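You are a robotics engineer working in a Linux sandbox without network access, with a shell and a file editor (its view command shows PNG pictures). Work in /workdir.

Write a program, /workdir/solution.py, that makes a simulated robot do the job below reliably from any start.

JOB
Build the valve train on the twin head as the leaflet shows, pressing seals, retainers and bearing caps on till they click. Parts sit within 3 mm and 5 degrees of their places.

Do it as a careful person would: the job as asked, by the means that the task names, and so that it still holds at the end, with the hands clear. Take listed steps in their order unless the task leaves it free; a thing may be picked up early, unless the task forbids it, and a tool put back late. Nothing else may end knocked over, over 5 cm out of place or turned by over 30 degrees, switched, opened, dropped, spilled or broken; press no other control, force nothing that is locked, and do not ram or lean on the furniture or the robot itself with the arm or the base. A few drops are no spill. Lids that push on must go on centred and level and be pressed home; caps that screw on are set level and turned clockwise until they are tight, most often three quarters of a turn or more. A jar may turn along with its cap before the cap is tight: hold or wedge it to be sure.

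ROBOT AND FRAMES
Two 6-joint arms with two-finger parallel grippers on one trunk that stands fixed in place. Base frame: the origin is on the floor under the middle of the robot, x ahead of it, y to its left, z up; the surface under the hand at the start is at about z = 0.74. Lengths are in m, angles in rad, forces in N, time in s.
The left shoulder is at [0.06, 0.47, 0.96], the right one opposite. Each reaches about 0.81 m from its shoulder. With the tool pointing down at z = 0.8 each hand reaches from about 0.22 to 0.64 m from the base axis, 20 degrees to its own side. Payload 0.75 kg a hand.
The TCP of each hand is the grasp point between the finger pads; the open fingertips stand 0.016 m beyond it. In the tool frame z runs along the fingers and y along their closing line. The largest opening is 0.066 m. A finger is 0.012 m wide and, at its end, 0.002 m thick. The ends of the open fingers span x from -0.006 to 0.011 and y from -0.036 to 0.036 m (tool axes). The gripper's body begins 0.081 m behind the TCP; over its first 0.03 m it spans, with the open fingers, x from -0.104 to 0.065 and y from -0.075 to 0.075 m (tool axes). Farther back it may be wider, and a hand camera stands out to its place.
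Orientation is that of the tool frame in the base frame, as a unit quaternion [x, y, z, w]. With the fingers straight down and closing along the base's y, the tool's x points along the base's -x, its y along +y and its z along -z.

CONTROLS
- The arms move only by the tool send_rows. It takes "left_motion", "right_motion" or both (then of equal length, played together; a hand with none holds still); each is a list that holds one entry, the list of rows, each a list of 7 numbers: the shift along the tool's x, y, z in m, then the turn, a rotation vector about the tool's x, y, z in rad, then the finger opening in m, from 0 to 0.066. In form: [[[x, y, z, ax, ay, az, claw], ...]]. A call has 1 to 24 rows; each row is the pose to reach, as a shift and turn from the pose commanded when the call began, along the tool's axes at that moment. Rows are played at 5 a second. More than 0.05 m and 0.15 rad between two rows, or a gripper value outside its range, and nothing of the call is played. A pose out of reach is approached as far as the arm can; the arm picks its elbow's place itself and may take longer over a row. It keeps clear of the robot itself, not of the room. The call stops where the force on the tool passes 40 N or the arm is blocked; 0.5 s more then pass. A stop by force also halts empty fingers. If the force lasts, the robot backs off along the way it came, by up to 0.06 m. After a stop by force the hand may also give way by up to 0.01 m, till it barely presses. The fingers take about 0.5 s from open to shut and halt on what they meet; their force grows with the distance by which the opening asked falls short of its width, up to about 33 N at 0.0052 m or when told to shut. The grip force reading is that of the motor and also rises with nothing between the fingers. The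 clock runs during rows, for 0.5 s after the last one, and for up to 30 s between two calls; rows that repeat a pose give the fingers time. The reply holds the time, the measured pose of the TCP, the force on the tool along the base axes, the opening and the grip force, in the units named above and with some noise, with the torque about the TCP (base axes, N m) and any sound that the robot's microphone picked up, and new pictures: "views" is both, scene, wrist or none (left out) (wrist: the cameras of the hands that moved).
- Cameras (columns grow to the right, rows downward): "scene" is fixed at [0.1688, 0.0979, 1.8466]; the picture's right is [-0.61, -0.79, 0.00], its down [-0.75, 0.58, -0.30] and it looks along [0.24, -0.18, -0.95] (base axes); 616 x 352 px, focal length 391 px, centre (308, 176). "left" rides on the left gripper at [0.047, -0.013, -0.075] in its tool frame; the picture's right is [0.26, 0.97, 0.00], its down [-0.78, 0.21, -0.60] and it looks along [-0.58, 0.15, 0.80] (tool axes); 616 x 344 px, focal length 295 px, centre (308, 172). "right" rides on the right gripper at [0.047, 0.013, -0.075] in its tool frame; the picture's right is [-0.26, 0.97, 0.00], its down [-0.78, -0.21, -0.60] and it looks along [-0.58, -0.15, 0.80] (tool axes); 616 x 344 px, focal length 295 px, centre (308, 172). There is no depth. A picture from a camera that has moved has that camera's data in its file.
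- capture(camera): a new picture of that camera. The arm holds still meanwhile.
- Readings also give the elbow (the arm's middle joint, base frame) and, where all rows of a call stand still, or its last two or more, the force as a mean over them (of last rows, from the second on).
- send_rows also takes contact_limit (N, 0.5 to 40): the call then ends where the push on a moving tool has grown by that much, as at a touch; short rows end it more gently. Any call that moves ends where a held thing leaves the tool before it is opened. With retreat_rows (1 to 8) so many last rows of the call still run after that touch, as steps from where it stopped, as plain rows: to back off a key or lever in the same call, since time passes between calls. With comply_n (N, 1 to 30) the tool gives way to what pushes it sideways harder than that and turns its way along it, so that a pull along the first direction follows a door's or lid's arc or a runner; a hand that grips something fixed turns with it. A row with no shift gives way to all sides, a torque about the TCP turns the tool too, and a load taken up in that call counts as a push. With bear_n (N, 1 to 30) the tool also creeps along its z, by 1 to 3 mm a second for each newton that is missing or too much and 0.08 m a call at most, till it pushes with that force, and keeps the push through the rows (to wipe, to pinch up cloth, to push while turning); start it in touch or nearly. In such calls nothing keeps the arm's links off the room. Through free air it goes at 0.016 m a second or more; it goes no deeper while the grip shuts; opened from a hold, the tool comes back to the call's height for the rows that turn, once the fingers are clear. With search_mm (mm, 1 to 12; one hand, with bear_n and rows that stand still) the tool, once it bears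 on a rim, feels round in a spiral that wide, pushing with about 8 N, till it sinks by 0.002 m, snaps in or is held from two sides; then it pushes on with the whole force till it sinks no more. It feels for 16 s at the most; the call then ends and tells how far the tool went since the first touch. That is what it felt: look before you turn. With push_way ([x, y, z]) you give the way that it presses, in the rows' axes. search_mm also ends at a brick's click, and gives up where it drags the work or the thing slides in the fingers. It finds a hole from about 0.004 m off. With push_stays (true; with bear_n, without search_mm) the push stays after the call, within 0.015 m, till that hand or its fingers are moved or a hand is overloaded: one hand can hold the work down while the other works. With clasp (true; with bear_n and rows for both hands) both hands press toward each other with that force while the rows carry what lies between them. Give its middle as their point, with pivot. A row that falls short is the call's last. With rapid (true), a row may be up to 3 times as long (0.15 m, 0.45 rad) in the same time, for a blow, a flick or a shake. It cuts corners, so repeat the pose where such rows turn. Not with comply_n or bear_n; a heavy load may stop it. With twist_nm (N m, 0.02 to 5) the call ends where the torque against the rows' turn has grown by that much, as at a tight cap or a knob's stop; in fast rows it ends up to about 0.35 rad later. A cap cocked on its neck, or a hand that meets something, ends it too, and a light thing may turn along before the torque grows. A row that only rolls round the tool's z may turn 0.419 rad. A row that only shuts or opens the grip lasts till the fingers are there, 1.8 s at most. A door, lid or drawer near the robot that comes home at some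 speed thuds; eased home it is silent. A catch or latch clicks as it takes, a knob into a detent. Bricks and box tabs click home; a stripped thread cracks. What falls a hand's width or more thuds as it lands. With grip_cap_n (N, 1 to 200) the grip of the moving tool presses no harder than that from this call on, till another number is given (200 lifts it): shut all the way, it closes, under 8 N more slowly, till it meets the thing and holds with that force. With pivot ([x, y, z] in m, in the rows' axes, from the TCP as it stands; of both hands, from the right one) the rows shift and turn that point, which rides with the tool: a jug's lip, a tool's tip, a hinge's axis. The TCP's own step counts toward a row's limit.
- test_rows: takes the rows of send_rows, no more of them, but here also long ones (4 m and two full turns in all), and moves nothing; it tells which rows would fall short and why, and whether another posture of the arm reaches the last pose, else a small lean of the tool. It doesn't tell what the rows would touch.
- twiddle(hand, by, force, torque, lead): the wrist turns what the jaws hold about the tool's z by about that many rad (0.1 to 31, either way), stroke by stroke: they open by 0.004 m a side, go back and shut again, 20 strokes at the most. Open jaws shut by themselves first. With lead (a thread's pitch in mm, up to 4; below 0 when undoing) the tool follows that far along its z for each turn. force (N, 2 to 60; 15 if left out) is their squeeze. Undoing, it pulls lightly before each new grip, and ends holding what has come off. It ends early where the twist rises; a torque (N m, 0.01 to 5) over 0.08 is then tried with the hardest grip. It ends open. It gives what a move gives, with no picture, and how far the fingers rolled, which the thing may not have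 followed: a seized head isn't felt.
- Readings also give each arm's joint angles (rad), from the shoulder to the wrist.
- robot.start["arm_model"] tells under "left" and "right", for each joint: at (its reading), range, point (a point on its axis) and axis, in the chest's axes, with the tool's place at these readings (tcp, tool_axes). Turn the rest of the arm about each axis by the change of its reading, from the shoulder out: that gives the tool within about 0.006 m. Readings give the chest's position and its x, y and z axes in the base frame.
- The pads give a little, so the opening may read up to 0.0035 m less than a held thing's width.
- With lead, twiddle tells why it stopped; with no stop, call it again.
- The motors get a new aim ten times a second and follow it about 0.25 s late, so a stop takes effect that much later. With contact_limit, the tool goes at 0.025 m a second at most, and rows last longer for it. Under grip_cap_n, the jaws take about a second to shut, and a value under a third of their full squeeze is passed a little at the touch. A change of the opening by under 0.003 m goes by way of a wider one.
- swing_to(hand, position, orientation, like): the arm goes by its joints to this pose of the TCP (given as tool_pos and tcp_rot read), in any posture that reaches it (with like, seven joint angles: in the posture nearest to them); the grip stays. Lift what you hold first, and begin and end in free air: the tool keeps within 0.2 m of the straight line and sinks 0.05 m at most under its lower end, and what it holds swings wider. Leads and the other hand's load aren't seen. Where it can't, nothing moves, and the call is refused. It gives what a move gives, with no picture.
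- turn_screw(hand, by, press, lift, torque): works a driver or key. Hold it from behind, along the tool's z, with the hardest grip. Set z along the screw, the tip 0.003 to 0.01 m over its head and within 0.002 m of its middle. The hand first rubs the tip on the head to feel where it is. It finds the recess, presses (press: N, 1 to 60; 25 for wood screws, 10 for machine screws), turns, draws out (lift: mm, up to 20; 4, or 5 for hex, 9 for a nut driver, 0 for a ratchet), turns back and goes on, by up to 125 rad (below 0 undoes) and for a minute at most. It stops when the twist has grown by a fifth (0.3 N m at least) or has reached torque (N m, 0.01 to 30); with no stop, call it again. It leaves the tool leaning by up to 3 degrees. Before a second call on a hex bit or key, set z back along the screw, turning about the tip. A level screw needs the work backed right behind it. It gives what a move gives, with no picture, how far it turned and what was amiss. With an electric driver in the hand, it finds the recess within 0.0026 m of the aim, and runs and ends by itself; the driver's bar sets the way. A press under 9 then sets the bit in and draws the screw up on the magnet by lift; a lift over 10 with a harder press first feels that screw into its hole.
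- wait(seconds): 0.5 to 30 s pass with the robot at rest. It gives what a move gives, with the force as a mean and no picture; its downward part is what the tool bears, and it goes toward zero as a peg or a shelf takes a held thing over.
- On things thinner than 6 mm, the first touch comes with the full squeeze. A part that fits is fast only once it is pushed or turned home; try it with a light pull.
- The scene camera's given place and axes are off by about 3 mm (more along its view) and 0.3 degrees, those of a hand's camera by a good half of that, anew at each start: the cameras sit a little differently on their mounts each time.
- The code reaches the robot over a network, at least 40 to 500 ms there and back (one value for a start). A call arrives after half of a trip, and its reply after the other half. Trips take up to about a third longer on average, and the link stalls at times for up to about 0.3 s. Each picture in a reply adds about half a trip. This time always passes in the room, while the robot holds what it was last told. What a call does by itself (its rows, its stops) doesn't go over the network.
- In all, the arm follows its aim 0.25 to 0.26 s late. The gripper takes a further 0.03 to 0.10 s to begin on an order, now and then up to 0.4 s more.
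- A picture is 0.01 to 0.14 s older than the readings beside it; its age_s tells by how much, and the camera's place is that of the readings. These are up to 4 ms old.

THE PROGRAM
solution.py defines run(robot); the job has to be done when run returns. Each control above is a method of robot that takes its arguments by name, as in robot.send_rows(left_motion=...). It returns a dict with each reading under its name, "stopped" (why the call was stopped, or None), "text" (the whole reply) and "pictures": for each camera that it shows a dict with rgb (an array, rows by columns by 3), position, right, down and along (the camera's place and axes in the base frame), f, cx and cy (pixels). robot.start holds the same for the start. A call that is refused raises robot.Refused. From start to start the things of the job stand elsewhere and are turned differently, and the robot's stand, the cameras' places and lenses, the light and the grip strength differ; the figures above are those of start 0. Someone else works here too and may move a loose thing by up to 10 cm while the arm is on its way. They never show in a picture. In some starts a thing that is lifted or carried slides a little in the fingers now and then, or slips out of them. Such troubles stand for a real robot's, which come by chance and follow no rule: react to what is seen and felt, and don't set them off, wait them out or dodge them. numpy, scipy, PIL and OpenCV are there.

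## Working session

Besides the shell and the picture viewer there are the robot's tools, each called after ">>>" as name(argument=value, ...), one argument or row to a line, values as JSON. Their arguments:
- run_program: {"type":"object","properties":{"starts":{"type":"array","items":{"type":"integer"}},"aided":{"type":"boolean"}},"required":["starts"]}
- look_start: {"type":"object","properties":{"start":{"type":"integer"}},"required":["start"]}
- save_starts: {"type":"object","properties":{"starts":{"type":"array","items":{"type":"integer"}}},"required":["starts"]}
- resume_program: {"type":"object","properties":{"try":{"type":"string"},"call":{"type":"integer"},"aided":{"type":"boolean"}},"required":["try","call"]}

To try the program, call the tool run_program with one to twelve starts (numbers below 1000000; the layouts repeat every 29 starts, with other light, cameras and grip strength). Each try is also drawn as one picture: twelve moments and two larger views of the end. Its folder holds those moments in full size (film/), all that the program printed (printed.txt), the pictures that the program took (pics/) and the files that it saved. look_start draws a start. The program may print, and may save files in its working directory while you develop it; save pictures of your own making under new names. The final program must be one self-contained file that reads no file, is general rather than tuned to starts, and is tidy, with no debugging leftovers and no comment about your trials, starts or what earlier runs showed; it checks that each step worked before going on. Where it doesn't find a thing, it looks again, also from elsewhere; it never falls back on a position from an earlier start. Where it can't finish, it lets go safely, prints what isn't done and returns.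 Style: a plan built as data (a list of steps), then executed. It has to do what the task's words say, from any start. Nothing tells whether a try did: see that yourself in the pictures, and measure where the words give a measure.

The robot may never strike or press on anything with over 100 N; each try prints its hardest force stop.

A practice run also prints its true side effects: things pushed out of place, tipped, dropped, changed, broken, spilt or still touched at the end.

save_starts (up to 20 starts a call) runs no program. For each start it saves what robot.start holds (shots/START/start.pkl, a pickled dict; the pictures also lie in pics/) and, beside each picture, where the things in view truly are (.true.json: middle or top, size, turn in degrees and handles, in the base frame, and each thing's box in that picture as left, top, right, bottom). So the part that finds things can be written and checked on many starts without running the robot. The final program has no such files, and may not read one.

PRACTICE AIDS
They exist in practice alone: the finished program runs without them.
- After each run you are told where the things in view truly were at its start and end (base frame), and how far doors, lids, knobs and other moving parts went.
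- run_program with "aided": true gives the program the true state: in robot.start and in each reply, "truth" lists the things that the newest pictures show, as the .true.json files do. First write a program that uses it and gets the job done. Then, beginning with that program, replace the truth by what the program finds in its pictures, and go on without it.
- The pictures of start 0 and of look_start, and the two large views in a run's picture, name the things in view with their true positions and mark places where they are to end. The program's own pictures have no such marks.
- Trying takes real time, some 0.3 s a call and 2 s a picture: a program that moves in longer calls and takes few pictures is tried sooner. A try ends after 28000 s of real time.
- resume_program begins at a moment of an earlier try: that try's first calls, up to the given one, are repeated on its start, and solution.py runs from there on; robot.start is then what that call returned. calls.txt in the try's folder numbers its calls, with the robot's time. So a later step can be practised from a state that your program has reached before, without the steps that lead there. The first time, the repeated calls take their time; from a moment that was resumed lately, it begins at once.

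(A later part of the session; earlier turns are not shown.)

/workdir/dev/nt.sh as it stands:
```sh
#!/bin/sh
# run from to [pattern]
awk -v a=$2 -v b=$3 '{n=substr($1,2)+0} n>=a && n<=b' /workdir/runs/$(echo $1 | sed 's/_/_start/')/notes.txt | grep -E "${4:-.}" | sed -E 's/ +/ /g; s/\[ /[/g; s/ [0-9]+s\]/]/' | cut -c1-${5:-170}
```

```bash
cd /workdir && cat src/h_find.py src/i_place.py
```

```text
# ---------------------------------------------------------------- finding loose things

WHOLE_TABLE = ((0.16, -0.68), (0.80, 0.68))
BACK_OF_TABLE = ((0.50, -0.60), (1.0, 0.45))
OWN_COLOURS = (rubber, coil, black)


class Overview:
    """Views laid together as seen from above: a thing's colour, and the run of edges, at the height of its rim."""

    def __init__(self, looks, views, world, area, highest):
        self.looks, self.cell = looks, max(looks.size.max() / 95, 1.4 * MM)
        x, y = np.meshgrid(*(np.arange(low, high, self.cell) for low, high in zip(*area)), indexing="ij")
        floor = world.floor(x, y)
        self.free = (floor <= highest) & (top_at(x, y, world.keep_out) == TABLE)
        self.points = np.dstack([x, y, np.where(self.free, floor, TABLE) + looks.rim + (looks is CAMSHAFT) * 23 * MM])
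        sums = np.zeros(x.shape + (4,), np.float32)
        for view in views:
            coarse = self.points[2::5, 2::5]
            seen = view.shows(coarse, 0) & (np.linalg.norm(coarse - view.pose.p, axis=2) < 0.5)
            seen[seen] = ~hidden(coarse[seen], view.pose.p, [(HEAD, world.head)], -2 * MM)
            if seen.sum() > 3:
                window = tuple(slice(5 * index.min(), 5 * index.max() + 5) for index in np.nonzero(seen))
                mask = np.pad(seen, (0, 1)).repeat(5, 0).repeat(5, 1)[:len(x), :x.shape[1]]
                sums[window] += self.evidence(view, self.points[window], mask[window])
        sums /= sums[..., 3:] + 0.01
        self.colour, self.edges = sums[..., 0], cv2.GaussianBlur(sums[..., 1:3], (0, 0), 1.0)

    def evidence(self, view, points, mask):
        """Weighted layers: colour, the two parts of the edges' doubled angle, and the weight itself."""
        pixels, distance = view.project(points), np.linalg.norm(points - view.pose.p, axis=2)
        scale = view.f / np.median(distance[mask])
        image = view.sample(pixels, self.looks.edges, scale).reshape(mask.shape + (-1,))
        gy, gx = (cv2.Scharr(image, cv2.CV_32F, dx, 1 - dx).reshape(image.shape) / 32 for dx in (1, 0))
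        strength = (gx * gx + gy * gy).mean(2) + 9
        layers = [view.sample(pixels, self.looks.colour, scale), (gx * gx - gy * gy).mean(2) / strength,
                  (2 * gx * gy).mean(2) / strength, np.ones(mask.shape)]
        return np.dstack(layers) * (mask * view.open_at(pixels) * (0.3 / distance) ** 4)[..., None]

    def outline_match(self, heading):
        """How well the edges follow the thing's rim if it stands at each cell."""
        points, tangents = self.looks.shape.outline(9 * EZ)
        keep = (abs(points[:, 2] - self.looks.rim) < 1.5 * MM + (self.looks is CAMSHAFT) * 6 * MM) & (abs(tangents[:, 2]) < 0.7)
        cells = np.rint(points[keep] @ about_z(heading).T / self.cell).astype(int)[:, :2]
        doubled = 2 * (np.arctan2(tangents[keep, 1], tangents[keep, 0]) + heading)
        half, match = abs(cells).max(), 0
        for layer, part in enumerate((np.cos(doubled), np.sin(doubled))):
            kernel = np.zeros((2 * half + 1,) * 2, np.float32)
            np.add.at(kernel, tuple((cells + half).T), -part / len(cells))
            match = match + cv2.filter2D(self.edges[..., layer], -1, kernel, borderType=cv2.BORDER_CONSTANT)
        return match

    def colour_match(self, heading):
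        """How well the colour has the thing's pattern if it stands at each cell."""
        reach = self.looks.size[:2] / 2 + abs(self.looks.middle[:2]) + 6 * MM
        steps = np.arange(-int(norm(reach) / self.cell), int(norm(reach) / self.cell) + 1) * self.cell
        points = np.dstack(np.meshgrid(steps, steps, -0.03, indexing="ij")) @ about_z(heading)
        near = (abs(points[..., :2]) < reach).all(2)
        own, other = (shape.front(points[near], 9 * EZ) for shape in self.looks.skin)
        kernel = np.zeros(near.shape, np.float32)
        kernel[near] = np.where(own > other, 1 / (own > other).sum(), -1 / (own <= other).sum())
        return cv2.filter2D(self.colour, -1, kernel, borderType=cv2.BORDER_CONSTANT)

    def peaks(self, response, least, count):
        response, found = response * self.free, []
        while len(found) < count and response.max() > least:
            i, j = np.unravel_index(response.argmax(), response.shape)
            found.append((i, j))
            cv2.circle(response, (int(j), int(i)), int(min(0.7 * self.looks.size[1], 0.03) / self.cell), -1, -1)
        return found

    def seeds(self, count):
        """The likeliest places of the thing, each with its heading."""
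        looks = self.looks
        if looks.round:
            blur = looks.size[0] / 4 / self.cell
            colour = cv2.GaussianBlur(self.colour, (0, 0), blur)
            rims = [] if looks is SPRING else self.peaks(self.outline_match(0) * (0.15 + ramp(colour, 0, 0.4)), 0.1, count)
            spots = self.peaks(colour - cv2.GaussianBlur(self.colour, (0, 0), 2.5 * blur), 0.07, count)
            return [(self.points[a], 0) for a in rims + [a for a in spots if all(math.dist(a, b) > 1.3 * blur for b in rims)]]
        best, headings = np.zeros(self.colour.shape), np.zeros(self.colour.shape)
        for heading in np.arange(0, 2 * math.pi / len(looks.spins), 3.5 * self.cell / looks.size.max()):
            match = self.outline_match(heading) + self.colour_match(heading)
            headings[match > best] = heading
            best = np.maximum(best, match)
        return [(self.points[cell], headings[cell]) for cell in self.peaks(best, 0.25, count)]


def likeness(looks, view, pose):
    """How well the view has the thing's colour where the pose puts it, and the shift that would suit better."""
    middle = pose(looks.middle)
    scale, outline = view.scale(middle), view.project(pose(looks.corners))
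    low, high = np.clip([outline.min(0) - 2 * MM * scale, outline.max(0) + 2 * MM * scale], 0, view.rgb.shape[1::-1])
    pixels = np.dstack(np.meshgrid(*np.linspace(low, high, 60 if looks.large else 26).T))
    seen = view.sample(pixels, looks.colour, scale)
    shown = view.open_at(pixels)
    pixels, seen = pixels[shown], seen[shown]
    behind = pose.inv(view.pose.p + view.ray(pixels) * (view.f / scale + norm(looks.size)))
    eye = pose.inv(view.pose.p)
    own, other = (shape.front(behind, eye) for shape in looks.skin)
    expected = own > other
    if expected.sum() < 4 or seen.sum() < 1:
        return 0.0, np.zeros(3)
    stray = seen[~expected & (looks.shape.front(behind, eye, 12 * MM) >= 0)].sum() if looks.colour in OWN_COLOURS else 0
    shift = np.diff(view.at_height([pixels[expected].mean(0), seen @ pixels / seen.sum()], middle[2]), axis=0)[0]
    return seen[expected].sum() / (expected.sum() + stray), shift


def fit_thing(looks, view, guess, prior, reaches, blockers=(), pivot=None):
    """Fits a thing's edges, turning it about its middle or another point of its own."""
    pivot = Pose(looks.middle if pivot is None else pivot)
    fit = fit_edges(view, [(looks.shape, pivot.inv)], guess @ pivot, prior, reaches, blockers, looks.edges)
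    fit.pose = fit.pose @ pivot.inv
    return fit


def reaches_for(view, pose, distance):
    """Ever narrower searches (px) for edges that may be so far off."""
    first = np.clip(distance * view.scale(pose.p), 2, 14)
    return np.rint(np.geomspace(first, 2, 2 + int(first > 5) + int(first > 9))).astype(int)


def best_fit(fits):
    """The fit that explains most; the first one unless another is clearly better."""
    return max(fits, key=lambda fit: fit.share + 0.04 * (fit is fits[0]))


def fit_closely(kind, view, guesses, prior, distance, blockers=(), pivot=None):
    """The best fit to a close view that starts from one of the guesses, turning about the part's middle or a pivot.

    Its pose is as like the first guess as may be; its roll tells how far a camshaft's lobes are turned from there.
    """
    def best(looks, starts):
        return best_fit([fit_thing(looks, view, start, prior, reaches_for(view, start, distance), blockers,
                                   None if pivot is None else start.inv(pivot)) for start in starts])

    fit = best(kind, guesses)
    for looks, alike in kind.closer:
        fit = best(looks, [fit.pose @ other for other in alike])
    pose = Part(kind, fit.pose).like(guesses[0])
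    fit.pose, fit.roll = pose, turn_of(pose.r.T @ fit.pose.r)[0] * (kind is CAMSHAFT)
    return fit


def fit_head(view, world, guess, seat, distance, blockers):
    """Where the head stands in a close view of a seat, by its edges and those of what sits firmly on it."""
    loose = (SPRING.shape, CAMSHAFT.shape)
    shapes = [(shape, seat.inv @ pose) for shape, pose in world.assembly() if shape not in loose]
    blockers = blockers + [(shape, guess @ pose) for shape, pose in world.assembly() if shape in loose]
    starts = [guess @ seat @ Pose(shift) for shift in around(distance, EX, EY)]
    fit = best_fit([fit_edges(view, shapes, start, spread(1.5, 0.4), reaches_for(view, start, distance), blockers)
                    for start in starts])
    note("head", fit.share, fit.count, fit.pose.step_from(starts[0]) / U6)
    mark(view, shapes, fit.pose, blockers)
    return fit.pose @ seat.inv if fit.share > 0.3 else guess


def around(distance, *axes):
    """No shift and, if a single fit can't be trusted to reach so far, shifts each way along the axes."""
    return [np.zeros(3)] + [side * distance * axis for axis in axes for side in (1, -1) if distance > 3 * MM]


def shows_seated(view, world, kind, seat):
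    """Whether a slanting view shows a part of this kind right down in the seat. It tells little along the line of sight."""
    head = fit_head(view, world, world.head, seat, 4 * MM, [(kind.shape, world.head @ seat)])
    guesses = [(head @ seat).shifted(height * MM * EZ) for height in (0, 6, 12)]
    blockers = [(shape, head @ pose) for shape, pose in world.assembly()]
    fit = fit_closely(kind, view, guesses, spread(1, 2, 1, 2), 3 * MM, blockers)
    ends = kind.middle + kind.size * np.array([(-0.45, 0, 0), (0.45, 0, 0)] if kind.large else [(0, 0, 0.45)])
    off = fit.pose(ends) - guesses[0](ends)
    across = np.linalg.norm(np.cross(off, unit(guesses[0](ends) - view.pose.p)), axis=1).max()
    note("confirm", fit.share, fit.count, across / MM, angle_between(view.pose.p - fit.pose.p, EZ) / DEG, off / MM)
    mark(view, kind, fit.pose, blockers)
    return fit.share > 0.33 and fit.count > 20 and across < (2 if kind is TAPPET else 3.3) * MM and abs(off).max() < 10 * MM


def merit(view, looks, pose, blockers):
    """How much of a thing a view shows, and how finely."""
    points = pose(looks.core(0.8))
    shown = view.shows(points, 3)
    shown[shown] = ~hidden(points[shown], view.pose.p, blockers, -3 * MM)
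    return shown.mean() ** 3 / norm(pose.p - view.pose.p) if shown.mean() > 0.45 else 0


def postures(looks, world, spot, heading):
    """Ways in which a thing may rest near a spot: its pose, how far (degrees) it may be tilted further, how usual it is."""
    x, y = spot[:2]
    floor = float(world.floor(x, y))
    if looks is CAMSHAFT:
        askew = [(26, 7, 4, 0.9), (26, -7, 4, 0.9), (40, 0, 4, 0.9)] * (looks in world.dropped)
        return [(Pose((x, y, TABLE + z * MM), about_z(heading + flip) @ about_y(lean * DEG)), play, usual)
                for z, lean, play, usual in [(30, 0, 1, 1), (16, -3, 1, 1)] + askew for flip in (0, math.pi)]
    ways = [(resting(looks, x, y, heading, 0, floor), 0.7, 1)]
    if looks.large:
        return ways
    floors = world.floor(x + 0.65 * looks.size[0] * np.cos(HEADINGS), y + 0.65 * looks.size[0] * np.sin(HEADINGS))
    if np.ptp(floors) > 3 * MM and looks.round:
        downhill = np.angle(np.exp(1j * HEADINGS[floors < floors.mean()]).sum())
        leans = (18, 36, 65, -65) if looks is SPRING else (18, 36)
        ways += [(resting(looks, x, y, downhill, lean * DEG, floors.min()), 6, 0.95) for lean in leans]
    usual = 1 if looks in (SEAL, SPRING) else 0.9 if looks in world.dropped else 0.6
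    headings = HEADINGS[:8] if looks is SPRING else HEADINGS[::2] if looks.round else (heading, heading + math.pi)
    ways += [(resting(looks, x, y, way, math.pi / 2, floor), 3, usual) for way in headings if usual > 0.6]
    return ways + [(resting(looks, x, y, heading, math.pi, floor), 0.7, usual)] * (looks is not SPRING)


def suits_mat(view, pose):
    """How well a camshaft goes with what shows at and beyond its ends, and beside it: the mat, or the rest under it."""
    def shares(paint, frame, along, across):
        """Of the points of a patch that are in sight, the share that has the paint and the share that has not."""
        pixels = view.project(frame([(x * MM, side * y * MM, 0) for x in along for y in across for side in (1, -1)]))
        seen = view.sample(pixels, paint, 0)[view.open_at(pixels)]
        return np.array([seen.sum(), (1 - seen).sum()]) / (len(seen) + 1)

    sideways = unit(np.cross(view.pose.p - pose.p, pose.r[:, 0]))
    facing = Pose(pose.p, np.c_[pose.r[:, 0], sideways, np.cross(pose.r[:, 0], sideways)])
    # Each patch: its paint, where it lies (mm), and how much it speaks against the pose to have and to lack the paint.
    patches = [(bare_mat, range(-104, -70, 4), (3,), (0.6, 0)), (bare_mat, range(80, 118, 4), (3,), (0.6, 0)),
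               (bare_mat, range(-150, -126, 4), (3,), (0, 0.25)), (bare_mat, range(148, 170, 4), (3,), (0, 0.25)),
               (dark, (117, 118), (13, 15, 17), (0, 0.4)), (dark, (-117, -118), (13, 15, 17), (0.3, 0))]
    doubts = [shares(paint, facing, along, across) @ weights for paint, along, across, weights in patches]
    bare, covered = shares(bare_mat, level(*pose.p[:2], TABLE + 6 * MM, pose.yaw), range(-80, 81, 8), (17,))
    doubts.append(0.37 * ((bare > 0.43 * covered) != (pose.p[2] < TABLE + 23 * MM)))
    return np.prod(1 - np.array(doubts))


def suits_face(view, pose):
    """How well a standing tappet's upper end looks as it should: evenly bright if closed, darker within the rim if open."""
    upright, circle = pose.r[2, 2] > 0, np.c_[np.cos(HEADINGS), np.sin(HEADINGS), 0 * HEADINGS]
    rings = [pose((circle * radius + (24 if upright else 0.6) * EZ) * MM) for radius in (11.3, 14)]
    inner, rim = view.sample(view.project(rings), plain, 0)[..., 0]
    closed = ramp(np.median(inner / (rim + 1)), 0.62, 0.85)
    if abs(pose.r[2, 2]) < 0.7:
        return 1
    return 0.55 + 0.45 * closed if upright else 1.35 - closed * (0.35 + 0.45 * ramp(view.scale(pose.p), 1200, 1700))


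def credit(looks, view, fit):
    """How surely a fit shows the thing. Bare metal mirrors the mat and looks like much else: its whole outline must show."""
    colour = likeness(looks, view, fit.pose)[0] / (0.7 if looks.colour is metal else 1)
    edges = fit.evenness if looks in (RETAINER, TAPPET, CAP) else fit.share
    if looks is CAMSHAFT:
        edges *= 1.7 * suits_mat(view, fit.pose)
    elif looks is TAPPET:
        edges *= suits_face(view, fit.pose)
    elif looks is SEAL or (looks is RETAINER and fit.pose.r[2, 2] < -0.7):
< truncated lines 249-250 >
... 0.5 * min(fit.count / 12, 1)


def try_posture(looks, views, pose, play, blockers):
    """Fits a posture to each view by itself, the best view last. Returns how well it fits, and the pose."""
    score = total = 0
    for view, weight in views[::-1]:
        fitted = pose
        for _ in range(2 * (looks.round and looks.colour in OWN_COLOURS)):
            fitted = fitted.shifted(np.clip(likeness(looks, view, fitted)[1], -5 * MM, 5 * MM))
        prior = spread(4, play, 3 if looks.large else 12, 0.8 + play / 5)
        fit = fit_thing(looks, view, fitted, prior, reaches_for(view, pose, max(looks.size) ** 0.5 / 45), blockers)
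        score += weight * credit(looks, view, fit)
        total += weight
    return score / total, fit.pose


def likeliest(parts):
    return max(parts, key=lambda part: part.score)


def identify(looks, views, world, ways, without=None):
    """The thing in the likeliest of some postures at one spot, with a score from 0 to 1."""
    first = ways[0][0]
    spot = first(looks.middle)
    blockers = [body for body in world.bodies(without) if body[0].distance(body[1].inv(spot[None]))[0] < 0.08]
    views = sorted(((view, merit(view, looks, first, blockers)) for view in views), key=lambda pair: -pair[1])
    views = [pair for pair in views[:2] if pair[1] > 0.4 * views[0][1]]
    if not views:
        return Part(looks, first, 0)
    tried = []
    for pose, play, usual in ways:
        score, pose = try_posture(looks, views, pose, play, blockers)
        tried.append(Part(looks, pose, score * usual))
        if tried[0].score > 0.8:
            break
    best = likeliest(tried)
    if looks.round and 0.2 < best.score < 0.8:
        score, pose = try_posture(looks, views, best.pose, 12, blockers)
        best = likeliest([best, Part(looks, pose, score * 0.8 * ways[tried.index(best)][2])])
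    if looks is SPRING and best.lean > math.pi / 2:
        best.pose = best.pose @ END_FOR_END
    return best


def collides(part, bodies):
    """Whether a part would stand in one of the bodies."""
    core = part.pose(part.kind.core(0.45))
    return any((shape.distance(pose.inv(core)) < -1.5 * MM).mean() > 0.15 for shape, pose in bodies)


def find_table(views, world):
    """The table's two corners: how far the mat's colour reaches from the head, within the arms' range."""
    x, y = np.meshgrid(np.arange(0.1, 0.7, 5 * MM), np.arange(-0.6, 0.6, 5 * MM), indexing="ij")
    points = np.dstack([x, y, np.full(x.shape, TABLE)])
    shown = np.array([view.shows(points) for view in views]) & (top_at(x, y, world.obstacles()) == TABLE)
    bare = shown * [view.sample(view.project(points), bare_mat, 0) for view in views]
    limits = []
    for places, middle, others in ((x[:, 0], world.head.p[0], (0, 2)), (y[0], world.head.p[1], (0, 1))):
        beyond = np.r_[places[[0, -1]], places[bare.sum(others) <= 0.2 * shown.sum(others)]]
        limits.append((beyond[beyond < middle].max(), beyond[beyond > middle].min()))
    return np.transpose(limits)


def find_leaflet(views, world):
    """The room that the leaflet takes up, if it shows."""
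    seeds = Overview(LEAFLET, views, world, BACK_OF_TABLE, TABLE + 8 * MM).seeds(1)
    return [(LEAFLET.shape, level(x, y, TABLE, wrap(2 * heading) / 2)) for (x, y, _), heading in seeds]


def find(looks, views, world, count, area=WHOLE_TABLE, without=None):
    """Up to so many things of one kind that the views show and the world doesn't know, the likeliest first."""
    fallen = looks in world.dropped
    seeds = Overview(looks, views, world, area, TABLE + (0.2 if fallen else 8 * MM)).seeds(2 * count + 4)
    spots = [postures(looks, world, *seed) for seed in seeds]
    for seat in world.free_seats(looks) if fallen else ():
        if (area[0] < (world.head @ seat).p[:2]).all() and ((world.head @ seat).p[:2] < area[1]).all():
            spots.append([((world.head @ seat).shifted(height * MM * EZ), 3, 0.9) for height in (0, 6, 12, 18)])
    found, bodies = [], world.obstacles(without)
    for part in sorted((identify(looks, views, world, ways, without) for ways in spots), key=world.belief, reverse=True):
        others = [(looks.shape, other.pose) for other in found]
        if part.score > 0.15 and not collides(part, others + bodies * (world.seat_under(part) is None)):
            found.append(part)
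    return found[:count]


# ---------------------------------------------------------------- getting about, and looking

# Places of the left tool (x, y, z, azimuth, tilt) from which its camera covers its half of the table.
SURVEY = ((0.50, 0.30, 0.95, -15, -25), (0.50, 0.40, 0.95, 30, -12), (0.45, 0.55, 0.95, -105, -25),
          (0.58, 0.45, 1.00, -90, -33), (0.25, 0.55, 0.95, -105, -25), (0.25, 0.45, 1.00, -75, -37),
          (0.25, 0.25, 1.00, -105, -25), (0.40, 0.25, 0.98, -75, 0), (0.50, 0.20, 0.98, -90, 0),
          (0.45, 0.20, 0.98, -120, -12), (0.50, 0.20, 0.98, -135, -12))
# How those places change from one survey to the next.
VARIANTS = ((0, 0, 0, 0, 0), (-0.02, 0.03, 0, 20, 6), (0, 0.02, 0, -20, 6), (-0.03, 0.05, 0.02, 35, 12))
PARKED = (0.40, 0.52, 1.0, 8, 0)
# Above everything that lies loose.
HEADROOM = TABLE + 65 * MM
# The kinds in the order in which they are looked for: the large and the coloured ones first.
SOUGHT = (HOUSING, CAMSHAFT, SPRING, SEAL, RETAINER, CAP, TAPPET)
SURE = 0.35
# Ways to look at a thing: where it is in the camera's frame, and the tool's tilts, the best one first.
Sight = namedtuple("Sight", "place tilts")
CLOSE, WIDE, SLANTING = Sight((0, 0, 0.24), (-25, -5, 15)), Sight((0, -0.08, 0.33), (-25, -5, 15)), Sight((0, 0, 0.21), (10, 0, 20))


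def mirrored(arm, x, y, z, azimuth, tilt):
    side = 1 if arm.hand == "left" else -1
    return Pose((x, side * y, z), leaning(side * azimuth * DEG, tilt * DEG))


def lifted(arm, q, height):
    """The posture q with the tool raised to at least that height, and drawn in if the arm needs that."""
    pose, shoulder, raised = arm.pose_at(q), SHOULDERS[arm.hand], q.copy()
    if pose.p[2] < height:
        wrist = pose.p + (height - pose.p[2]) * EZ - WRIST * pose.r[:, 2] - shoulder
        wrist[:2] *= min(math.sqrt(max(0.59 ** 2 - wrist[2] ** 2, 0.1)) / norm(wrist[:2]), 1)
        raised[1:3] = within_limits(arm, Pose(shoulder + wrist + WRIST * pose.r[:, 2], pose.r))[1:3]
        raised[4] = min(q[4] + (q - raised)[1:3].sum() * math.cos(q[3]), HIGHEST[4])
    return raised


def within_limits(arm, pose):
    return np.clip(arm.joints_for(pose), LOWEST, HIGHEST)


class Workplace:
    """The arms, and what they know of the table."""

    def __init__(self, robot):
        self.arms = [Arm(robot, hand) for hand in HANDS]
        self.world = World()
        self.surveys = 0

    def travel(self, arm, goal, load=None, without=None, look=False):
        """Goes to the goal by the lowest way that clears everything. load: points of what is held."""
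        arm.anchor()
        bodies, end = self.world.obstacles(without), within_limits(arm, goal)
        points = both_fingers(max(arm.claw, arm.gap))[::3]
        points = points if load is None else np.vstack([points, load])
        ways = []
        for height in np.r_[0, np.arange(0.84, 1.07, 0.035)]:
            corners = [arm.q, lifted(arm, arm.q, height), lifted(arm, end, height), end]
            path = [q for a, b in zip(corners, corners[1:]) if norm(b - a) > 1e-3 for q in arm.sweep(a, b)] or [end]
            fine = [arm.q] + [a + (b - a) * s for a, b in zip([arm.q] + path, path) for s in (0.34, 0.67, 1)]
            tools = [arm.pose_at(q) for q in fine]
            moved = np.array([tool(points) for tool in tools])
            room = np.minimum(np.minimum(clearance(moved, 0, bodies), body_room(arm, tools, bodies)),
                              moved[..., 2].min(1) - HEADROOM + 22 * MM)
            away = [np.linalg.norm(moved[:, 0, :2] - moved[i, 0, :2], axis=1) for i in (0, -1)]
            needed = np.minimum(np.minimum(room[0] + away[0] / 4, room[-1] + away[1] / 4) - 3 * MM, 22 * MM)
            ways.append(((room - needed).min(), path))
            if (room >= needed).all():
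                break
        path = max(ways, key=lambda way: way[0])[1]
        note("travel", arm.hand, height, len(path), (room - needed).min() / MM)
        if arm.run(path, rest=int(look), look=look):
            raise Mishap("the arm was stopped on its way")

    def park(self, but=None):
        for arm in self.arms:
            if arm is not but and norm(arm.pose.p - mirrored(arm, *PARKED).p) > 0.05:
                self.travel(arm, mirrored(arm, *PARKED))

    def stand_clear(self):
        for _ in range(3):
            with suppress(Mishap):
                return self.park()

    def both_to(self, place, look=False):
        for arm in self.arms:
            arm.anchor()
        paths = {arm: arm.sweep(arm.q, within_limits(arm, mirrored(arm, *place))) for arm in self.arms}
        play_together({arm: arm.aims_for(path) for arm, path in paths.items()}, 1, look)

    def survey(self):
        """Both hands look over the whole table, each time from other places."""
        if self.world.head:
            self.park()
        views = []
        for place in np.add(SURVEY, VARIANTS[self.surveys % len(VARIANTS)]):
            self.both_to(place, look=True)
            views += [arm.look() for arm in self.arms]
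        self.both_to(PARKED)
        self.surveys += 1
        return views

    def get_bearings(self):
        """Finds the head, learns from it how the arms err, and finds all that lies about."""
        world, views, sightings = self.world, [], []
        while min(sum(s.arm is arm for s in sightings) for arm in self.arms) < 2:
            if self.surveys == len(VARIANTS):
                raise Mishap("the head is not to be seen")
            for view in self.survey():
                views.append(view)
                fit = find_head(view)
                sightings += [Sighting(view, fit)] if fit.share > 0.5 and fit.count > 150 else []
        head = calibrate(self.arms, sightings)
        for view in views:
            view.pose = view.arm.pose_at(view.q) @ view.arm.mount
        world.head = labelled(head, views)
        note("head", len(sightings), world.head.p / MM, world.head.yaw / DEG)
        world.keep_out += find_leaflet(views, world)
        world.fixtures += [(BOARD.shape, level(*b.pose.p[:2], TABLE, b.pose.yaw)) for b in find(BOARD, views, world, 1)]
        world.table = find_table(views, world)
        note("table", world.table / MM)
        self.take_stock(views)
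        cradled = [part for part in world.loose(CAMSHAFT) if part.pose.p[2] > TABLE + 23 * MM]
        for rest in cradled or find(REST, views, world, 1, world.table + np.outer((1, -1), (0.02, 0.02))):
            world.fixtures.append((REST.shape, level(*rest.pose.p[:2], TABLE, rest.pose.yaw)))

    def take_stock(self, views):
        """Finds anew all parts that are not yet seated."""
        world = self.world
        world.parts = []
        for kind in SOUGHT:
            count = len(world.free_seats(kind))
            world.parts += find(kind, views, world, count + 3 * (kind in world.dropped and not kind.large)) if count else []
            note("stock", kind.name, *[brief(part) for part in world.loose(kind)])

    def look_around(self, spot, sight=CLOSE):
        """Views of a spot, one after the other, from sides that differ as much as they can."""
        bodies, options = self.world.obstacles(), []
        for arm, (rank, tilt) in itertools.product(self.arms, enumerate(sight.tilts)):
            tools = [Pose(spot - r @ arm.mount(sight.place), r) for r in (leaning(heading, tilt * DEG) for heading in HEADINGS)]
            tools = [over_table(tool, OPEN, HEADROOM) for tool in tools]
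            costs = reach_costs(arm, tools, OPEN, bodies, 0) + crowding(finger_room(tools, OPEN, bodies), 15 * MM, 30 * MM)
            costs += [5 * hidden(spot[None], tool(arm.mount.p), bodies, -8 * MM)[0] for tool in tools]
            costs += 0.6 * rank + 1.5 * norm(arm.pose.p - spot)
            options += [(cost, arm, tool) for cost, tool in zip(costs, tools) if cost < NO_WAY]
        used = []
        for _ in range(min(len(options), 3)):
            options.sort(key=lambda option: option[0] + sum(3 * math.cos(option[2].yaw - yaw) for yaw in used))
            _, arm, tool = options.pop(0)
            used.append(tool.yaw)
            self.park(but=arm)
            self.travel(arm, tool, look=True)
            yield arm.look()

    def spot(self, part, views, reach):
        """The part as the views show it, where it was or within reach of there."""
        seen = identify(part.kind, views, self.world, [(part.pose, 0.7 + 5 * (part.lean > 4 * DEG), 1)], part)
        area = part.middle[:2] + np.outer((-1, 1), (1, 1)) * (reach + part.kind.size.max() / 2)
        rivals = find(part.kind, views, self.world, 1, area, part)
        seen = next((rival for rival in rivals if self.world.belief(rival) > self.world.belief(seen) + 0.05 * part.kind.large), seen)
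        note("spot", brief(part), "->", brief(seen))
        mark(views[-1], part.kind, seen.pose)
        return seen

    def check_seated(self, part, seat):
        """Books a part as seated if it shows so from one side or another. Returns whether it does."""
        spot = (self.world.head @ seat)(part.kind.shape.bounds[1] * EZ)
        seated = any(shows_seated(view, self.world, part.kind, seat) for view in self.look_around(spot, SLANTING))
        if seated:
            self.world.book_seated(part, seat)
        return seated

    def check_lodged(self, kind):
        """Books those parts without a catch that have come to lie rightly in a seat."""
        for part in self.world.loose(kind):
            seat = self.world.seat_under(part)
            if seat and not kind.click:
                self.check_seated(part, seat)

    def seek(self, part, *poses):
        """Looks from several sides for a part, round each pose that it may have. Forgets it if it doesn't show."""
        world = self.world
        for pose in poses or [part.pose]:
            part.pose, views = pose, []
            for view, least in zip(self.look_around(part.middle, WIDE if part.kind.large else CLOSE), (0.6, 0.5, SURE)):
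                views.append(view)
                seen = self.spot(part, views, 0.13)
                if world.belief(seen) > least and (len(views) > 1 or not world.on_head(seen)):
                    part.pose, part.score = seen.pose, seen.score
                    return
        world.phantoms += [] if poses else [(part.kind, part.middle)]
        world.parts.remove(part)

    def look_closer(self, kind):
        for part in self.world.loose(kind):
            self.seek(part)

    def look_everywhere(self, kind):
        """Takes stock anew, mistrusting what has been taken for this kind so far."""
        self.world.phantoms += [(kind, part.middle) for part in self.world.loose(kind)]
        self.take_stock(self.survey())
```

```bash
cd /workdir && cat src/c_things.py; export OMP_NUM_THREADS=1; dev/nt.sh 021_44 495 560 '.' 200 | head -80
```

```text
# ---------------------------------------------------------------- the things of the job (sizes in mm)

TABLE = 0.74
STEMS = (-63, -21, 21, 63)
STEM_TIP = 106.5
DOWEL_TOP = 90.7
HOUSING_FOOT = 81.5
HOUSING_TOP = HOUSING_FOOT + 21
TOWER_TOP = 42.2
AXLE = HOUSING_FOOT + TOWER_TOP
# Where the noses of the camshaft's lobes point in the leaflet, in degrees about its axis from straight up.
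NOSES = (100, -10, -100, 10)


def head_shape():
    """Its x points to the sprocket's end, and z up from the table."""
    shape = Shape(2.5)
    shape.box(-134.7, 134.7, -59.6, 59.6, 0.2, 12, "tb")
    shape.box(-112.9, 112.9, -41.9, 41.9, 12, 58.2, "tu")
    shape.box(-110, 110, -39.25, 39.25, 12, 62, "t")
    shape.rectangle(59.7, 110.2, -56.8, -47.1, 12)
    for end in (1, -1):
        shape.box(end * 86.4, end * 109.4, -25.3, 25.3, 62, 81.4, "tu")
        shape.rod((end * 98, 0, 81.4), (end * 98, 0, DOWEL_TOP - 2), 3.7, "sa")
        shape.ring((end * 98, 0, DOWEL_TOP), 2.5)
        for side in (1, -1):
            shape.ring((end * 126, side * 51, 12.2), 5.5)
    shape.spacing = 1.5
    for x in STEMS:
        shape.rod((x, 0, 73.5), (x, 0, STEM_TIP), 2.65, "sb")
        shape.rod((x, 0, 63.3), (x, 0, 73.5), 4.5, "sab")
        shape.rod((x, 0, 62), (x, 0, 63.3), 9, "b")
    return shape


def seal_shape():
    shape = Shape(0.8)
    shape.rod((0, 0, 0.2), (0, 0, 9), 7, "sa")
    shape.rod((0, 0, 9.5), (0, 0, 13), 6.4, "sab")
    shape.ring((0, 0, 13), 3)
    shape.ring((0, 0, 0), 5.7)
    return shape


def spring_shape():
    shape = Shape(1.5)
    shape.rod((0, 0, 0.7), (0, 0, 35.3), 11.5, "sab")
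    return shape


def wire_shape():
    """A spring, coil by coil."""
    shape, turns = Shape(9), np.linspace(0, 6, 73)
    heights = np.interp(turns, (0, 0.63, 5.37, 6), (1.45, 1.6, 34.4, 34.55))
    points = np.c_[10.6 * np.cos(2 * math.pi * turns), 10.6 * np.sin(2 * math.pi * turns), heights]
        shape.rod(a, b, 1.22)
    return shape


def retainer_shape():
    shape = Shape(1.0)
    shape.rod((0, 0, 3.5), (0, 0, 11), 12, "sab")
    shape.rod((0, 0, 0), (0, 0, 3.5), 8.15, "a")
    shape.ring((0, 0, 11), 5.2)
    shape.ring((0, 0, 0), 3.1)
    return shape


def tappet_shape():
    shape = Shape(1.2)
    shape.rod((0, 0, 0.6), (0, 0, 23), 15, "sa")
    shape.rod((0, 0, 23), (0, 0, 24), 14.3, "b")
    shape.ring((0, 0, 0.6), 13.3)
    return shape


def housing_shape():
    shape = Shape(2.0)
    shape.box(-110.5, 110.5, -25.4, 25.4, 0, 21, "tbu")
    for x in STEMS:
        shape.bore(x, 15.75, 0, 21)
    for end in (1, -1):
        shape.box(end * 88.5, end * 107.5, -25.4, 25.4, 21, 32)
        for side in (1, -1):
            shape.box(end * 88.5, end * 107.5, side * 10.1, side * 25.4, 21, TOWER_TOP, "t")
            shape.rod((end * 98.2, side * 18, TOWER_TOP), (end * 98.2, side * 18, 48.5), 2.5, "sb")
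            for x in (88.5, 107.5):
                shape.line((end * x, side * 25.4, 21), (end * x, side * 25.4, TOWER_TOP))
    return shape


def add_lobe(shape, x, angle):
    """A cam lobe: a base circle and a nose, with flat flanks between them."""
    base, tip, reach = 11.75, 4.75, 12
    _, side, nose = about_x(angle).T
    flank = math.acos((base - tip) / reach)
    for share in (0, 0.4, 0.7, 1):
        middle = x * EX + share * reach * nose
        shape.rod(middle - 6.1 * EX, middle + 6.1 * EX, base + share * (tip - base), "s" if share in (0, 1) else "")
    for face in ((x - 6.1) * EX, (x + 6.1) * EX):
        shape.ring(face, base, (nose, side), (flank / DEG, 360 - flank / DEG))
        shape.ring(face + reach * nose, tip, (nose, side), (-flank / DEG, flank / DEG))
        for outward in (math.cos(flank) * nose + way * math.sin(flank) * side for way in (1, -1)):
            shape.line(face + base * outward, face + reach * nose + tip * outward)


def camshaft_shape(lobed=False):
    """Its x runs along the shaft to the sprocket, from midway between the journals."""
    shape = Shape(1.5)

    def piece(x0, x1, radius, edges):
        shape.rod((x0, 0, 0), (x1, 0, 0), radius, edges)

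    breaks = [-83.8] + [x + side * 6.1 for x in STEMS for side in (-1, 1)] + [83.8]
    for x0, x1 in zip(breaks[::2], breaks[1::2]):
        piece(x0, x1, 7.75, "sab")
    for x, nose in zip(STEMS, NOSES):
        if lobed:
            add_lobe(shape, x, nose * DEG)
        else:
            piece(x - 6.1, x + 6.1, 12, "")
    for end in (1, -1):
        piece(end * 84, end * 86, 12.2, "a")
        piece(end * 86, end * 108.2, 9.8, "sb")
    piece(108.2, 115, 7.75, "s")
    piece(115, 120.5, 20, "sab")
    return shape


def cap_shape():
    """Its x runs along the camshaft."""
    shape = Shape(1.2)
    shape.box(-8.55, 8.55, -24.65, 24.65, 16.7, 18, "t")
    shape.box(-9.9, 9.9, -25, 25, 0, 16.7)
    for side in (1, -1):
        shape.ring((0, side * 18, 18), 3.5)
        shape.ring((side * 9.9, 0, -1), 10.1, (EY, EZ), (20, 160))
        shape.line((-9.9, side * 25, 0.3), (9.9, side * 25, 0.3))
        shape.line((-9.9, side * 10, 0), (9.9, side * 10, 0))
        shape.ring((0, side * 18, 0), 2.8)
        for end in (1, -1):
            shape.line((end * 9.9, side * 10, 0.3), (end * 9.9, side * 25, 0.3))
            shape.line((end * 9.9, side * 25, 0), (end * 9.9, side * 25, 16.7))
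    return shape


def rest_shape():
    shape = Shape()
    shape.box(-110, 110, -22, 22, 0, 6, "t")
    for end in (1, -1):
        shape.box(end * 91, end * 105, -19, 19, 6, 19)
        for side in (1, -1):
            shape.box(end * 91, end * 105, side * 11, side * 19, 6, 31)
    return shape


def board_shape():
    shape = Shape(3.0)
    shape.box(-125, 125, -135, 135, 0, 6, "t")
    return shape


def leaflet_shape():
    """Its sheet leans back along x, from the front edge of its base."""
    shape = Shape(4.0)
    shape.box(-97, 97, -210, 210, 0, 1, "t")
    for z in range(0, 265, 15):
        shape.box(0.73 * z - 97, 97, -210, 210, z, z + 15)
    return shape


def seal_skin():
    """Where a seal is green, and where it is not."""
    green, other = Shape(), Shape()
    green.rod((0, 0, 9.2), (0, 0, 13), 6.4)
    green.rod((0, 0, 3), (0, 0, 9.2), 5.7)
    other.rod((0, 0, 0), (0, 0, 9.1), 7)
    green.bore(0, 2.8, 9, 13)
    other.bore(0, 5.7, 0, 3)
    return green, other


def camshaft_skin():
    """Where the camshaft is black, and where it is not."""
    shaft, other = Shape(), Shape()
    shaft.rod((-110, 0, 0), (115, 0, 0), 7.6)
    shaft.rod((115, 0, 0), (120.5, 0, 0), 20)
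    for x0, x1, radius in [(x - 6, x + 6, 12) for x in STEMS] + [(-108, -84, 10), (84, 108, 10)]:
        other.rod((x0, 0, 0), (x1, 0, 0), radius)
    return shaft, other


class Looks:
    """How a thing shows: its shape, its colour and where it has it, and the height (mm) of its clearest outline."""

    def __init__(self, shape, colour, edges, rim, skin=None, symmetry=0):
        self.shape, self.colour, self.edges, self.rim = shape, colour, edges, rim * MM
        self.skin = skin or (shape, Shape())
        self.round = not symmetry
        self.spins = np.arange(symmetry or 24) * 2 * math.pi / (symmetry or 24)
        low, high = shape.bounds
        self.middle, self.size = (low + high) / 2, high - low
        self.large = self.size.max() > 0.1
        self.corners = np.array(list(itertools.product(*zip(low, high))))
        self.lattice = np.array(list(itertools.product(*map(np.linspace, low, high, 3 + (self.size // 0.03).astype(int) * self.large))))

    def core(self, share):
        """Points throughout so much of the thing's box."""
        return self.middle + share * (self.lattice - self.middle)


class Kind(Looks):
    """A kind of part: how it looks, where the fingertips take it, and its seats on the head.

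    On the way down to a seat its foot passes three heights: below entry it may touch something, below gate the fit
    is close, below home it is past every ledge. The fingertips must stay above the height floor.
    From close by its fit is refined with each of the closer looks in turn, starting from poses that look alike.
    """

    def __init__(self, name, looks, widths, tips, seats, entry, gate, home, floor, click=False, closer=()):
        super().__init__(*looks)
        self.name, self.widths, self.click, self.closer = name, widths, click, closer
        self.tips = np.array(tips) * MM
        self.seats = [Pose(np.array(seat) * MM) for seat in seats]
        self.entry, self.gate, self.home, self.floor = (np.array([entry, gate, home, floor]) - seats[0][2]) * MM

    def width(self, azimuth):
        """How wide it is for fingers that lean toward this azimuth of its own frame."""
        return MM * (self.widths if self.round else self.widths[round(azimuth / DEG) % 360])


def on_stems(z):
    return [(x, 0, z) for x in STEMS]


HEAD = head_shape()
BOARD = Looks(board_shape(), white, plain, 6, None, 2)
REST = Looks(rest_shape(), grey, plain, 6, None, 2)
LEAFLET = Looks(leaflet_shape(), grey, plain, 1, None, 2)
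WIRE = Looks(wire_shape(), coil, wire_edges, 18)
SHAFT, LOBES = (Looks(camshaft_shape(lobed), black, lightened, 0) for lobed in (False, True))
SEAL = Kind("stem seal", (seal_shape(), rubber, rubber_edges, 12, seal_skin()), 14, (0, 0, 2.5), on_stems(65),
            entry=STEM_TIP, gate=STEM_TIP, home=71, floor=63.5, click=True)
SPRING = Kind("valve spring", (spring_shape(), coil, coil_edges, 18), 23.6, (0, 0, 21), on_stems(62),
              entry=STEM_TIP, gate=78, home=70, floor=63.5,
              closer=[(WIRE, [level(0, 0, 0, angle * DEG) for angle in range(0, 360, 60)])])
RETAINER = Kind("spring retainer", (retainer_shape(), black, lightened, 11), 24, (0, 0, 4.3), on_stems(95),
                entry=STEM_TIP, gate=STEM_TIP, home=102, floor=97.5, click=True)
HOUSING = Kind("cam housing", (housing_shape(), grey, plain, 21, None, 2), {0: 52, 180: 52}, (0, 0, 5), [(0, 0, HOUSING_FOOT)],
               entry=STEM_TIP, gate=DOWEL_TOP, home=HOUSING_FOOT + 4, floor=63.5)
TAPPET = Kind("tappet", (tappet_shape(), metal, plain, 24), 30, (0, 0, 14.5), on_stems(86),
              entry=STEM_TIP, gate=HOUSING_TOP, home=97, floor=HOUSING_TOP + 1)
CAMSHAFT = Kind("camshaft", (camshaft_shape(), black, lightened, 0, camshaft_skin(), 1), {0: 16, 180: 16}, (1, 0, -4.5),
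                [(0, 0, AXLE)], entry=AXLE + 14, gate=AXLE + 12, home=AXLE + 4, floor=111,
                closer=[(SHAFT, [level(x * MM, 0, 0) for x in (0, -5, 5, -10, 10, -15, 15)]),
                        (LOBES, [Pose(r=about_x(angle * DEG)) for angle in range(0, 360, 12)]),
                        (LOBES, [Pose(r=about_x(angle * DEG)) for angle in (0, -4, 4)])])
CAP = Kind("bearing cap", (cap_shape(), metal, plain, 18, None, 2), {0: 52, 90: 20, 180: 52, 270: 20}, (0, 0, 5),
           [(end * 98.2, 0, AXLE) for end in (1, -1)],
           entry=AXLE + 8, gate=AXLE + 6.3, home=AXLE + 4.5, floor=AXLE, click=True)


class Part:
    """A loose part, where it was last seen."""

    def __init__(self, kind, pose, score=1.0):
        self.kind, self.pose, self.score = kind, pose, score

    @property
    def middle(self):
        return self.pose(self.kind.middle)

    @property
    def lean(self):
        return angle_between(self.pose.r[:, 2], EZ)

    def like(self, other):
        """Of the poses that the part's symmetry makes the same, the one nearest to the other."""
        kind, pose = self.kind, self.pose
        if kind is SPRING and pose.r[:, 2] @ other.r[:, 2] < 0:
            pose = pose @ END_FOR_END
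        if kind.round or (kind is CAMSHAFT and pose.r[:, 0] @ other.r[:, 0] > 0):
            axis = EZ if kind.round else EX
            return Pose(pose.p, turn_between(other.r @ axis, pose.r @ axis) @ other.r)
        return max((pose @ level(0, 0, 0, spin) for spin in kind.spins), key=lambda p: p.r[:, 0] @ other.r[:, 0])


END_FOR_END = Pose(2 * SPRING.middle, about_y(math.pi))
[496] at [0.1 -0. 0.1] [-5.7 0.9 1.3]
[497] shut 28.9 [0.7 -0.3 -0.6]
[498] travel left 0.91 16 3.0
[499] hold 0.88 111.13 [1.1 0.2 -1.9 -0.2 0.3 0.1]
[499] head 0.6 242.37 [-1.6 -0.9 1.8 -0.5 0.7 -0.2]
[500] hold 0.83 106.82 [0. -0. -0.1 0.1 -0. -0. ]
[500] head 0.67 236.0 [-0.3 0. -0.1 0.1 0.2 -0.1]
[500] centre 24.69 [-0.5 0.9] 0.98
[501] centre 20.39 [-0.5 0.9] 0.99
[502] centre 19.26 [0.2 -0.2] 0.32
[502] centre 19.26 [0.2 -0.2] 0.32
[503] lower 14.76 [0.4 -0.5 16.1] [-5.1 5.1 1.7]
[504] lower 11.56 [0.7 -1.6 15.2] [-11.1 11.8 4. ]
[505] lower 10.68 [0.2 -1. 8.8] [1.5 -2.6 2.8]
[506] lower 4.33 [-0.2 -0.8 4.8] [1.3 -3. 2.8]
[506] release 4.82 4.33 0.0 -0.0
[509] travel left 0.0 3 21.1
[510] head 0.73 894.89 [-0.9 -0.2 1.6 -0.1 -0.3 -0. ]
[510] confirm 0.74 48.09 0.69 41.89 [[0.7 0. 0.3]]
[510] == tappet right cost 22.1 tilt -128.0 0.59(579,-376,11|179) to [34. -42.3 75.5]
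[510] travel left 0.0 15 38.0
[511] travel right 0.0 17 3.0
[512] spot 0.59(579,-376,11|179) -> 0.28(579,-374,12|177)
[512] ASTRAY it is not where it was seen
[512] travel right 0.84 16 3.0
[513] spot 0.59(579,-376,11|179) -> 0.98(581,-376,9|178)
[513] == tappet right cost 22.95 tilt 140.0 0.98(581,-376,9|178) to [58. -41.7 75.6]
[513] travel right 0.0 18 0.36
[514] spot 0.98(581,-376,9|178) -> 1.11(578,-374,8|179)
[514] change [-3.1 1.9 -1.3 0.9 -3. 0.1]
[515] mouth 0.9 162.16 0.86 [0.6 -0.1 0.9 -1.2 0.8 -0. ]
[518] at [0.3 0.3 1.6] [-2.6 -0.1 4.8]
[519] shut 28.9 [0.1 0.2 1.6]
[520] travel right 0.84 25 3.0
[522] hold 0.63 97.55 [1.3 0. -1.6 -0. 1.6 -0. ]
[524] set [3.3 -1.4 -0.1] [-4.1 1.2 4.5]
[527] == tappet right cost 3.4 tilt -43.0 1.11(580,-405,15|90) to [37. -16.5 74. ]
[527] travel right 0.91 41 3.0
[529] spot 1.11(580,-405,15|90) -> 0.34(582,-412,16|91)
[529] ASTRAY it is not where it was seen
[529] travel right 0.0 20 2.9
[530] spot 1.11(580,-405,15|90) -> 0.17(576,-409,12|0)
[530] travel right 0.0 27 38.0
[532] spot 1.11(580,-405,15|90) -> 0.17(575,-409,12|0)
[532] travel right 0.0 24 38.0
[534] spot 1.11(580,-405,15|90) -> 0.16(574,-414,12|0)
[534] travel right 0.0 6 38.0
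[547] stock cam housing
[547] stock camshaft 0.62(515,-290,20|3)
[547] stock valve spring
[547] stock stem seal
[547] stock spring retainer
[547] stock bearing cap 0.64(583,-237,10|0) 0.52(317,-119,10|0)
[547] stock tappet 0.28(581,-414,12|0)
[547] == tappet right cost 1.49 tilt 4.0 0.28(581,-414,12|0) to [63. 0. 86.]
[547] travel right 0.0 7 13.13
[548] spot 0.28(581,-414,12|0) -> 0.15(582,-413,11|0)
[548] ASTRAY it is not where it was seen
[548] travel right 0.0 6 12.7
[549] spot 0.28(581,-414,12|0) -> 0.22(581,-414,12|0)
[549] travel right 0.0 24 38.0
[551] spot 0.28(581,-414,12|0) -> 0.16(465,-398,17|0)
[551] travel right 0.0 35 38.0
[553] spot 0.28(581,-414,12|0) -> 0.16(465,-398,17|0)
[553] travel right 0.0 17 38.0
```

```bash
cd /workdir && export OMP_NUM_THREADS=1; sed -n 243,254p src/h_find.py; python dev/crops.py 90 300 021_44:512,513,514,529,530,532,534,548 2>&1 | tail -3; cat dev/crops.py; cat dev/t_seek.py; cat dev/t_ph.py
```

```text
    edges = fit.evenness if looks in (RETAINER, TAPPET, CAP) else fit.share
    if looks is CAMSHAFT:
        edges *= 1.7 * suits_mat(view, fit.pose)
    elif looks is TAPPET:
        edges *= suits_face(view, fit.pose)
    elif looks is SEAL or (looks is RETAINER and fit.pose.r[2, 2] < -0.7):
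        edges *= 1.25 if looks is SEAL else 1.15
    return edges * min(colour, 1) ** 0.5 * min(fit.count / 12, 1)


def try_posture(looks, views, pose, play, blockers):
    """Fits a posture to each view by itself, the best view last. Returns how well it fits, and the pose."""
exec(open('/workdir/dev/mk_view.py').read())
# crops round the marked part, without overlay: size_mm px run:n,n
ims=[]; size,px=float(sys.argv[1])*MM,int(sys.argv[2])
for a in sys.argv[3:]:
    run,calls=a.split(':'); R=Run(run.replace('_','_start'))
    for n in map(int,calls.split(',')):
        v=R.view(n); B=[b for b,k in R.marks(n) if len(b)==1 and b[0][0] is not HEAD][-1][0]; m=B[1](np.mean(B[0].bounds,0)); c=v.project(m); s=px/(size*v.scale(m))
        M=np.array([[-s,0,px/2+s*c[0]],[0,-s,px/2+s*c[1]]]); im=cv2.warpAffine((255*(v.rgb[...,::-1]/255)**.7).astype(np.uint8),M,(px,px),flags=cv2.INTER_CUBIC)
        cv2.putText(im,f'{run}:{n}',(3,13),0,.45,(0,255,255),1); ims.append(im)
tile(ims,1600//px,'/workdir/v/a.png',rot=False)
exec(open('/workdir/dev/t_ph.py').read().split("def features")[0])
def show(run,k,groups,c,reach=.03,drop=True):
    R=Run(run)
    for ns in groups:
        V=[R.view(n) for n in ns]; W=world_at(R,ns[0]); W.dropped={k} if drop else set()
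        F=find(k,V,W,1,np.array(c)+np.outer((-1,1),(1,1))*reach); s=''
        if F:
            best={}
            for way in postures(k,W,F[0].middle,F[0].pose.yaw):
                p=identify(k,V,W,[way]); key=round(Part(k,way[0]).lean/DEG); best[key]=max(best.get(key,0),round(float(p.score),2))
            s=best
        print(run[4:],ns,[brief(p) for p in F],s)
if 't_seek' in sys.argv[0]:
    show('018_start44',RETAINER,[(347,),(361,),(377,),(378,),(394,),(405,)],(.645,-.015),.05)
    show('018_start44',RETAINER,[(291,)],(.66,.169)); show('018_start44',RETAINER,[(309,)],(.503,.169))
    show('018_start39',TAPPET,[(514,),(517,),(554,),(636,),(798,),(799,)],(.332,-.133),.05)
    show('018_start39',TAPPET,[(812,)],(.6,-.442),.05); show('018_start39',TAPPET,[(826,)],(.34,0),.05)
    show('018_start32',TAPPET,[(404,),(405,),(406,)],(.705,.213),.05); show('018_start36',TAPPET,[(441,)],(.246,.141),.05)
exec(open('/workdir/dev/mk_view.py').read())
from multiprocessing import Pool
def world_at(R,n):
    W=World(); W.head=R.head; W.fixtures=[(shape_of(a),Pose(p,r)) for a,p,r in R.M['fixtures']]
    H=[m for m in R.M['marks'] if m[5][0][0]=='HEAD' and m[0]<=n+6]
    for a,p,r in (H[-1][5][1:]+H[-1][6][1:]) if H else []:
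        k=globals()[a]; seat=min(k.seats,key=lambda s:norm((W.head@s).p-p))
        if (k,seat) not in W.seated: W.seated.append((k,seat))
    return W
def features(k,v,pose,W):
    bl=[b for b in W.bodies() if b[0].distance(b[1].inv(pose(k.middle)[None]))[0]<.08]
    p,u,nr=visible_edges(v,[(k.shape,pose)],bl); allp=len(visible_edges(v,[(k.shape,pose)])[0])
    if len(p)<6: return None
    o,s=find_edges(v,u,nr,2,k.edges,v.scale(pose.p)); hits=(np.minimum(2*s,1)*np.exp(-.5*(o/.8)**2)).max(1)
    d=u-v.project(pose(k.middle)); sec=(np.arctan2(d[:,1],d[:,0])/np.pi*4).astype(int)%8 if 0 else np.floor(np.arctan2(d[:,1],d[:,0])/np.pi*4).astype(int)%8
    S=np.array([(hits[sec==i].sum()+.3)/((sec==i).sum()+1) for i in range(8)])
    hd=np.rint(np.arctan2(nr[:,1],nr[:,0])*4/np.pi).astype(int)%4
    Hh=np.array([(hits[hd==i].sum()+.3)/((hd==i).sum()+1) for i in range(4)])
    return [hits.mean(),len(p),len(p)/allp,likeness(k,v,pose)[0],np.exp(np.log(S).mean()),np.sort(S)[:3].mean(),Hh.min(),norm(v.pose.p-pose.p)]
NAMES={'seal':SEAL,'valve spring':SPRING,'retainer':RETAINER,'tappet':TAPPET,'cap':CAP}
def one(run):
    R=Run(run); out=[]; seen=set(); lastn=-99
    for m in R.M['marks']:
        n=m[0]
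        if n in seen: continue
        try: v=R.view(n,m[1])
        except Exception: continue
        if v.reply[m[1]+'_finger_gap']<.064: continue
        seen.add(n); W=world_at(R,n); c=v.at_height(v.centre,TABLE+.02); near=HEAD.distance(W.head.inv(c[None]))[0]<.06
        for name,k in NAMES.items():
            T=[t for t in v.reply.get('truth',[]) if t['name'].endswith(name) and 'centre' in t]
            own=m[5][0][0]!='HEAD' and globals()[m[5][0][0]] is k
            if not own and not(near and n-lastn>25): continue
            W.dropped={k}; seated=W.seated; 
            for p in find(k,[v],W,2,c[:2]+np.outer((-1,1),(1,1))*.1):
                f=features(k,v,p.pose,W)
                if f is None: continue
                t=min(T,key=lambda t:norm(p.middle-t['centre']),default=None); d=norm(p.middle-t['centre']) if t else 1
                onhead=HEAD.distance(W.head.inv(p.middle[None]))[0]<.045 and p.middle[2]>TABLE+.016 and float(W.floor(*p.middle[:2]))>TABLE+.008
                out.append((run,n,name,d,onhead,p.score,p.lean/DEG,f,p.middle))
        if near and n-lastn>25: lastn=n
    return out
if __name__=='__main__' and 't_ph' in sys.argv[0]:
    with Pool(2) as P: D=sum(P.map(one,['016_start9','016_start13','016_start17','016_start21']),[])
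    pickle.dump(D,open('/workdir/v/ph.pkl','wb'))
```

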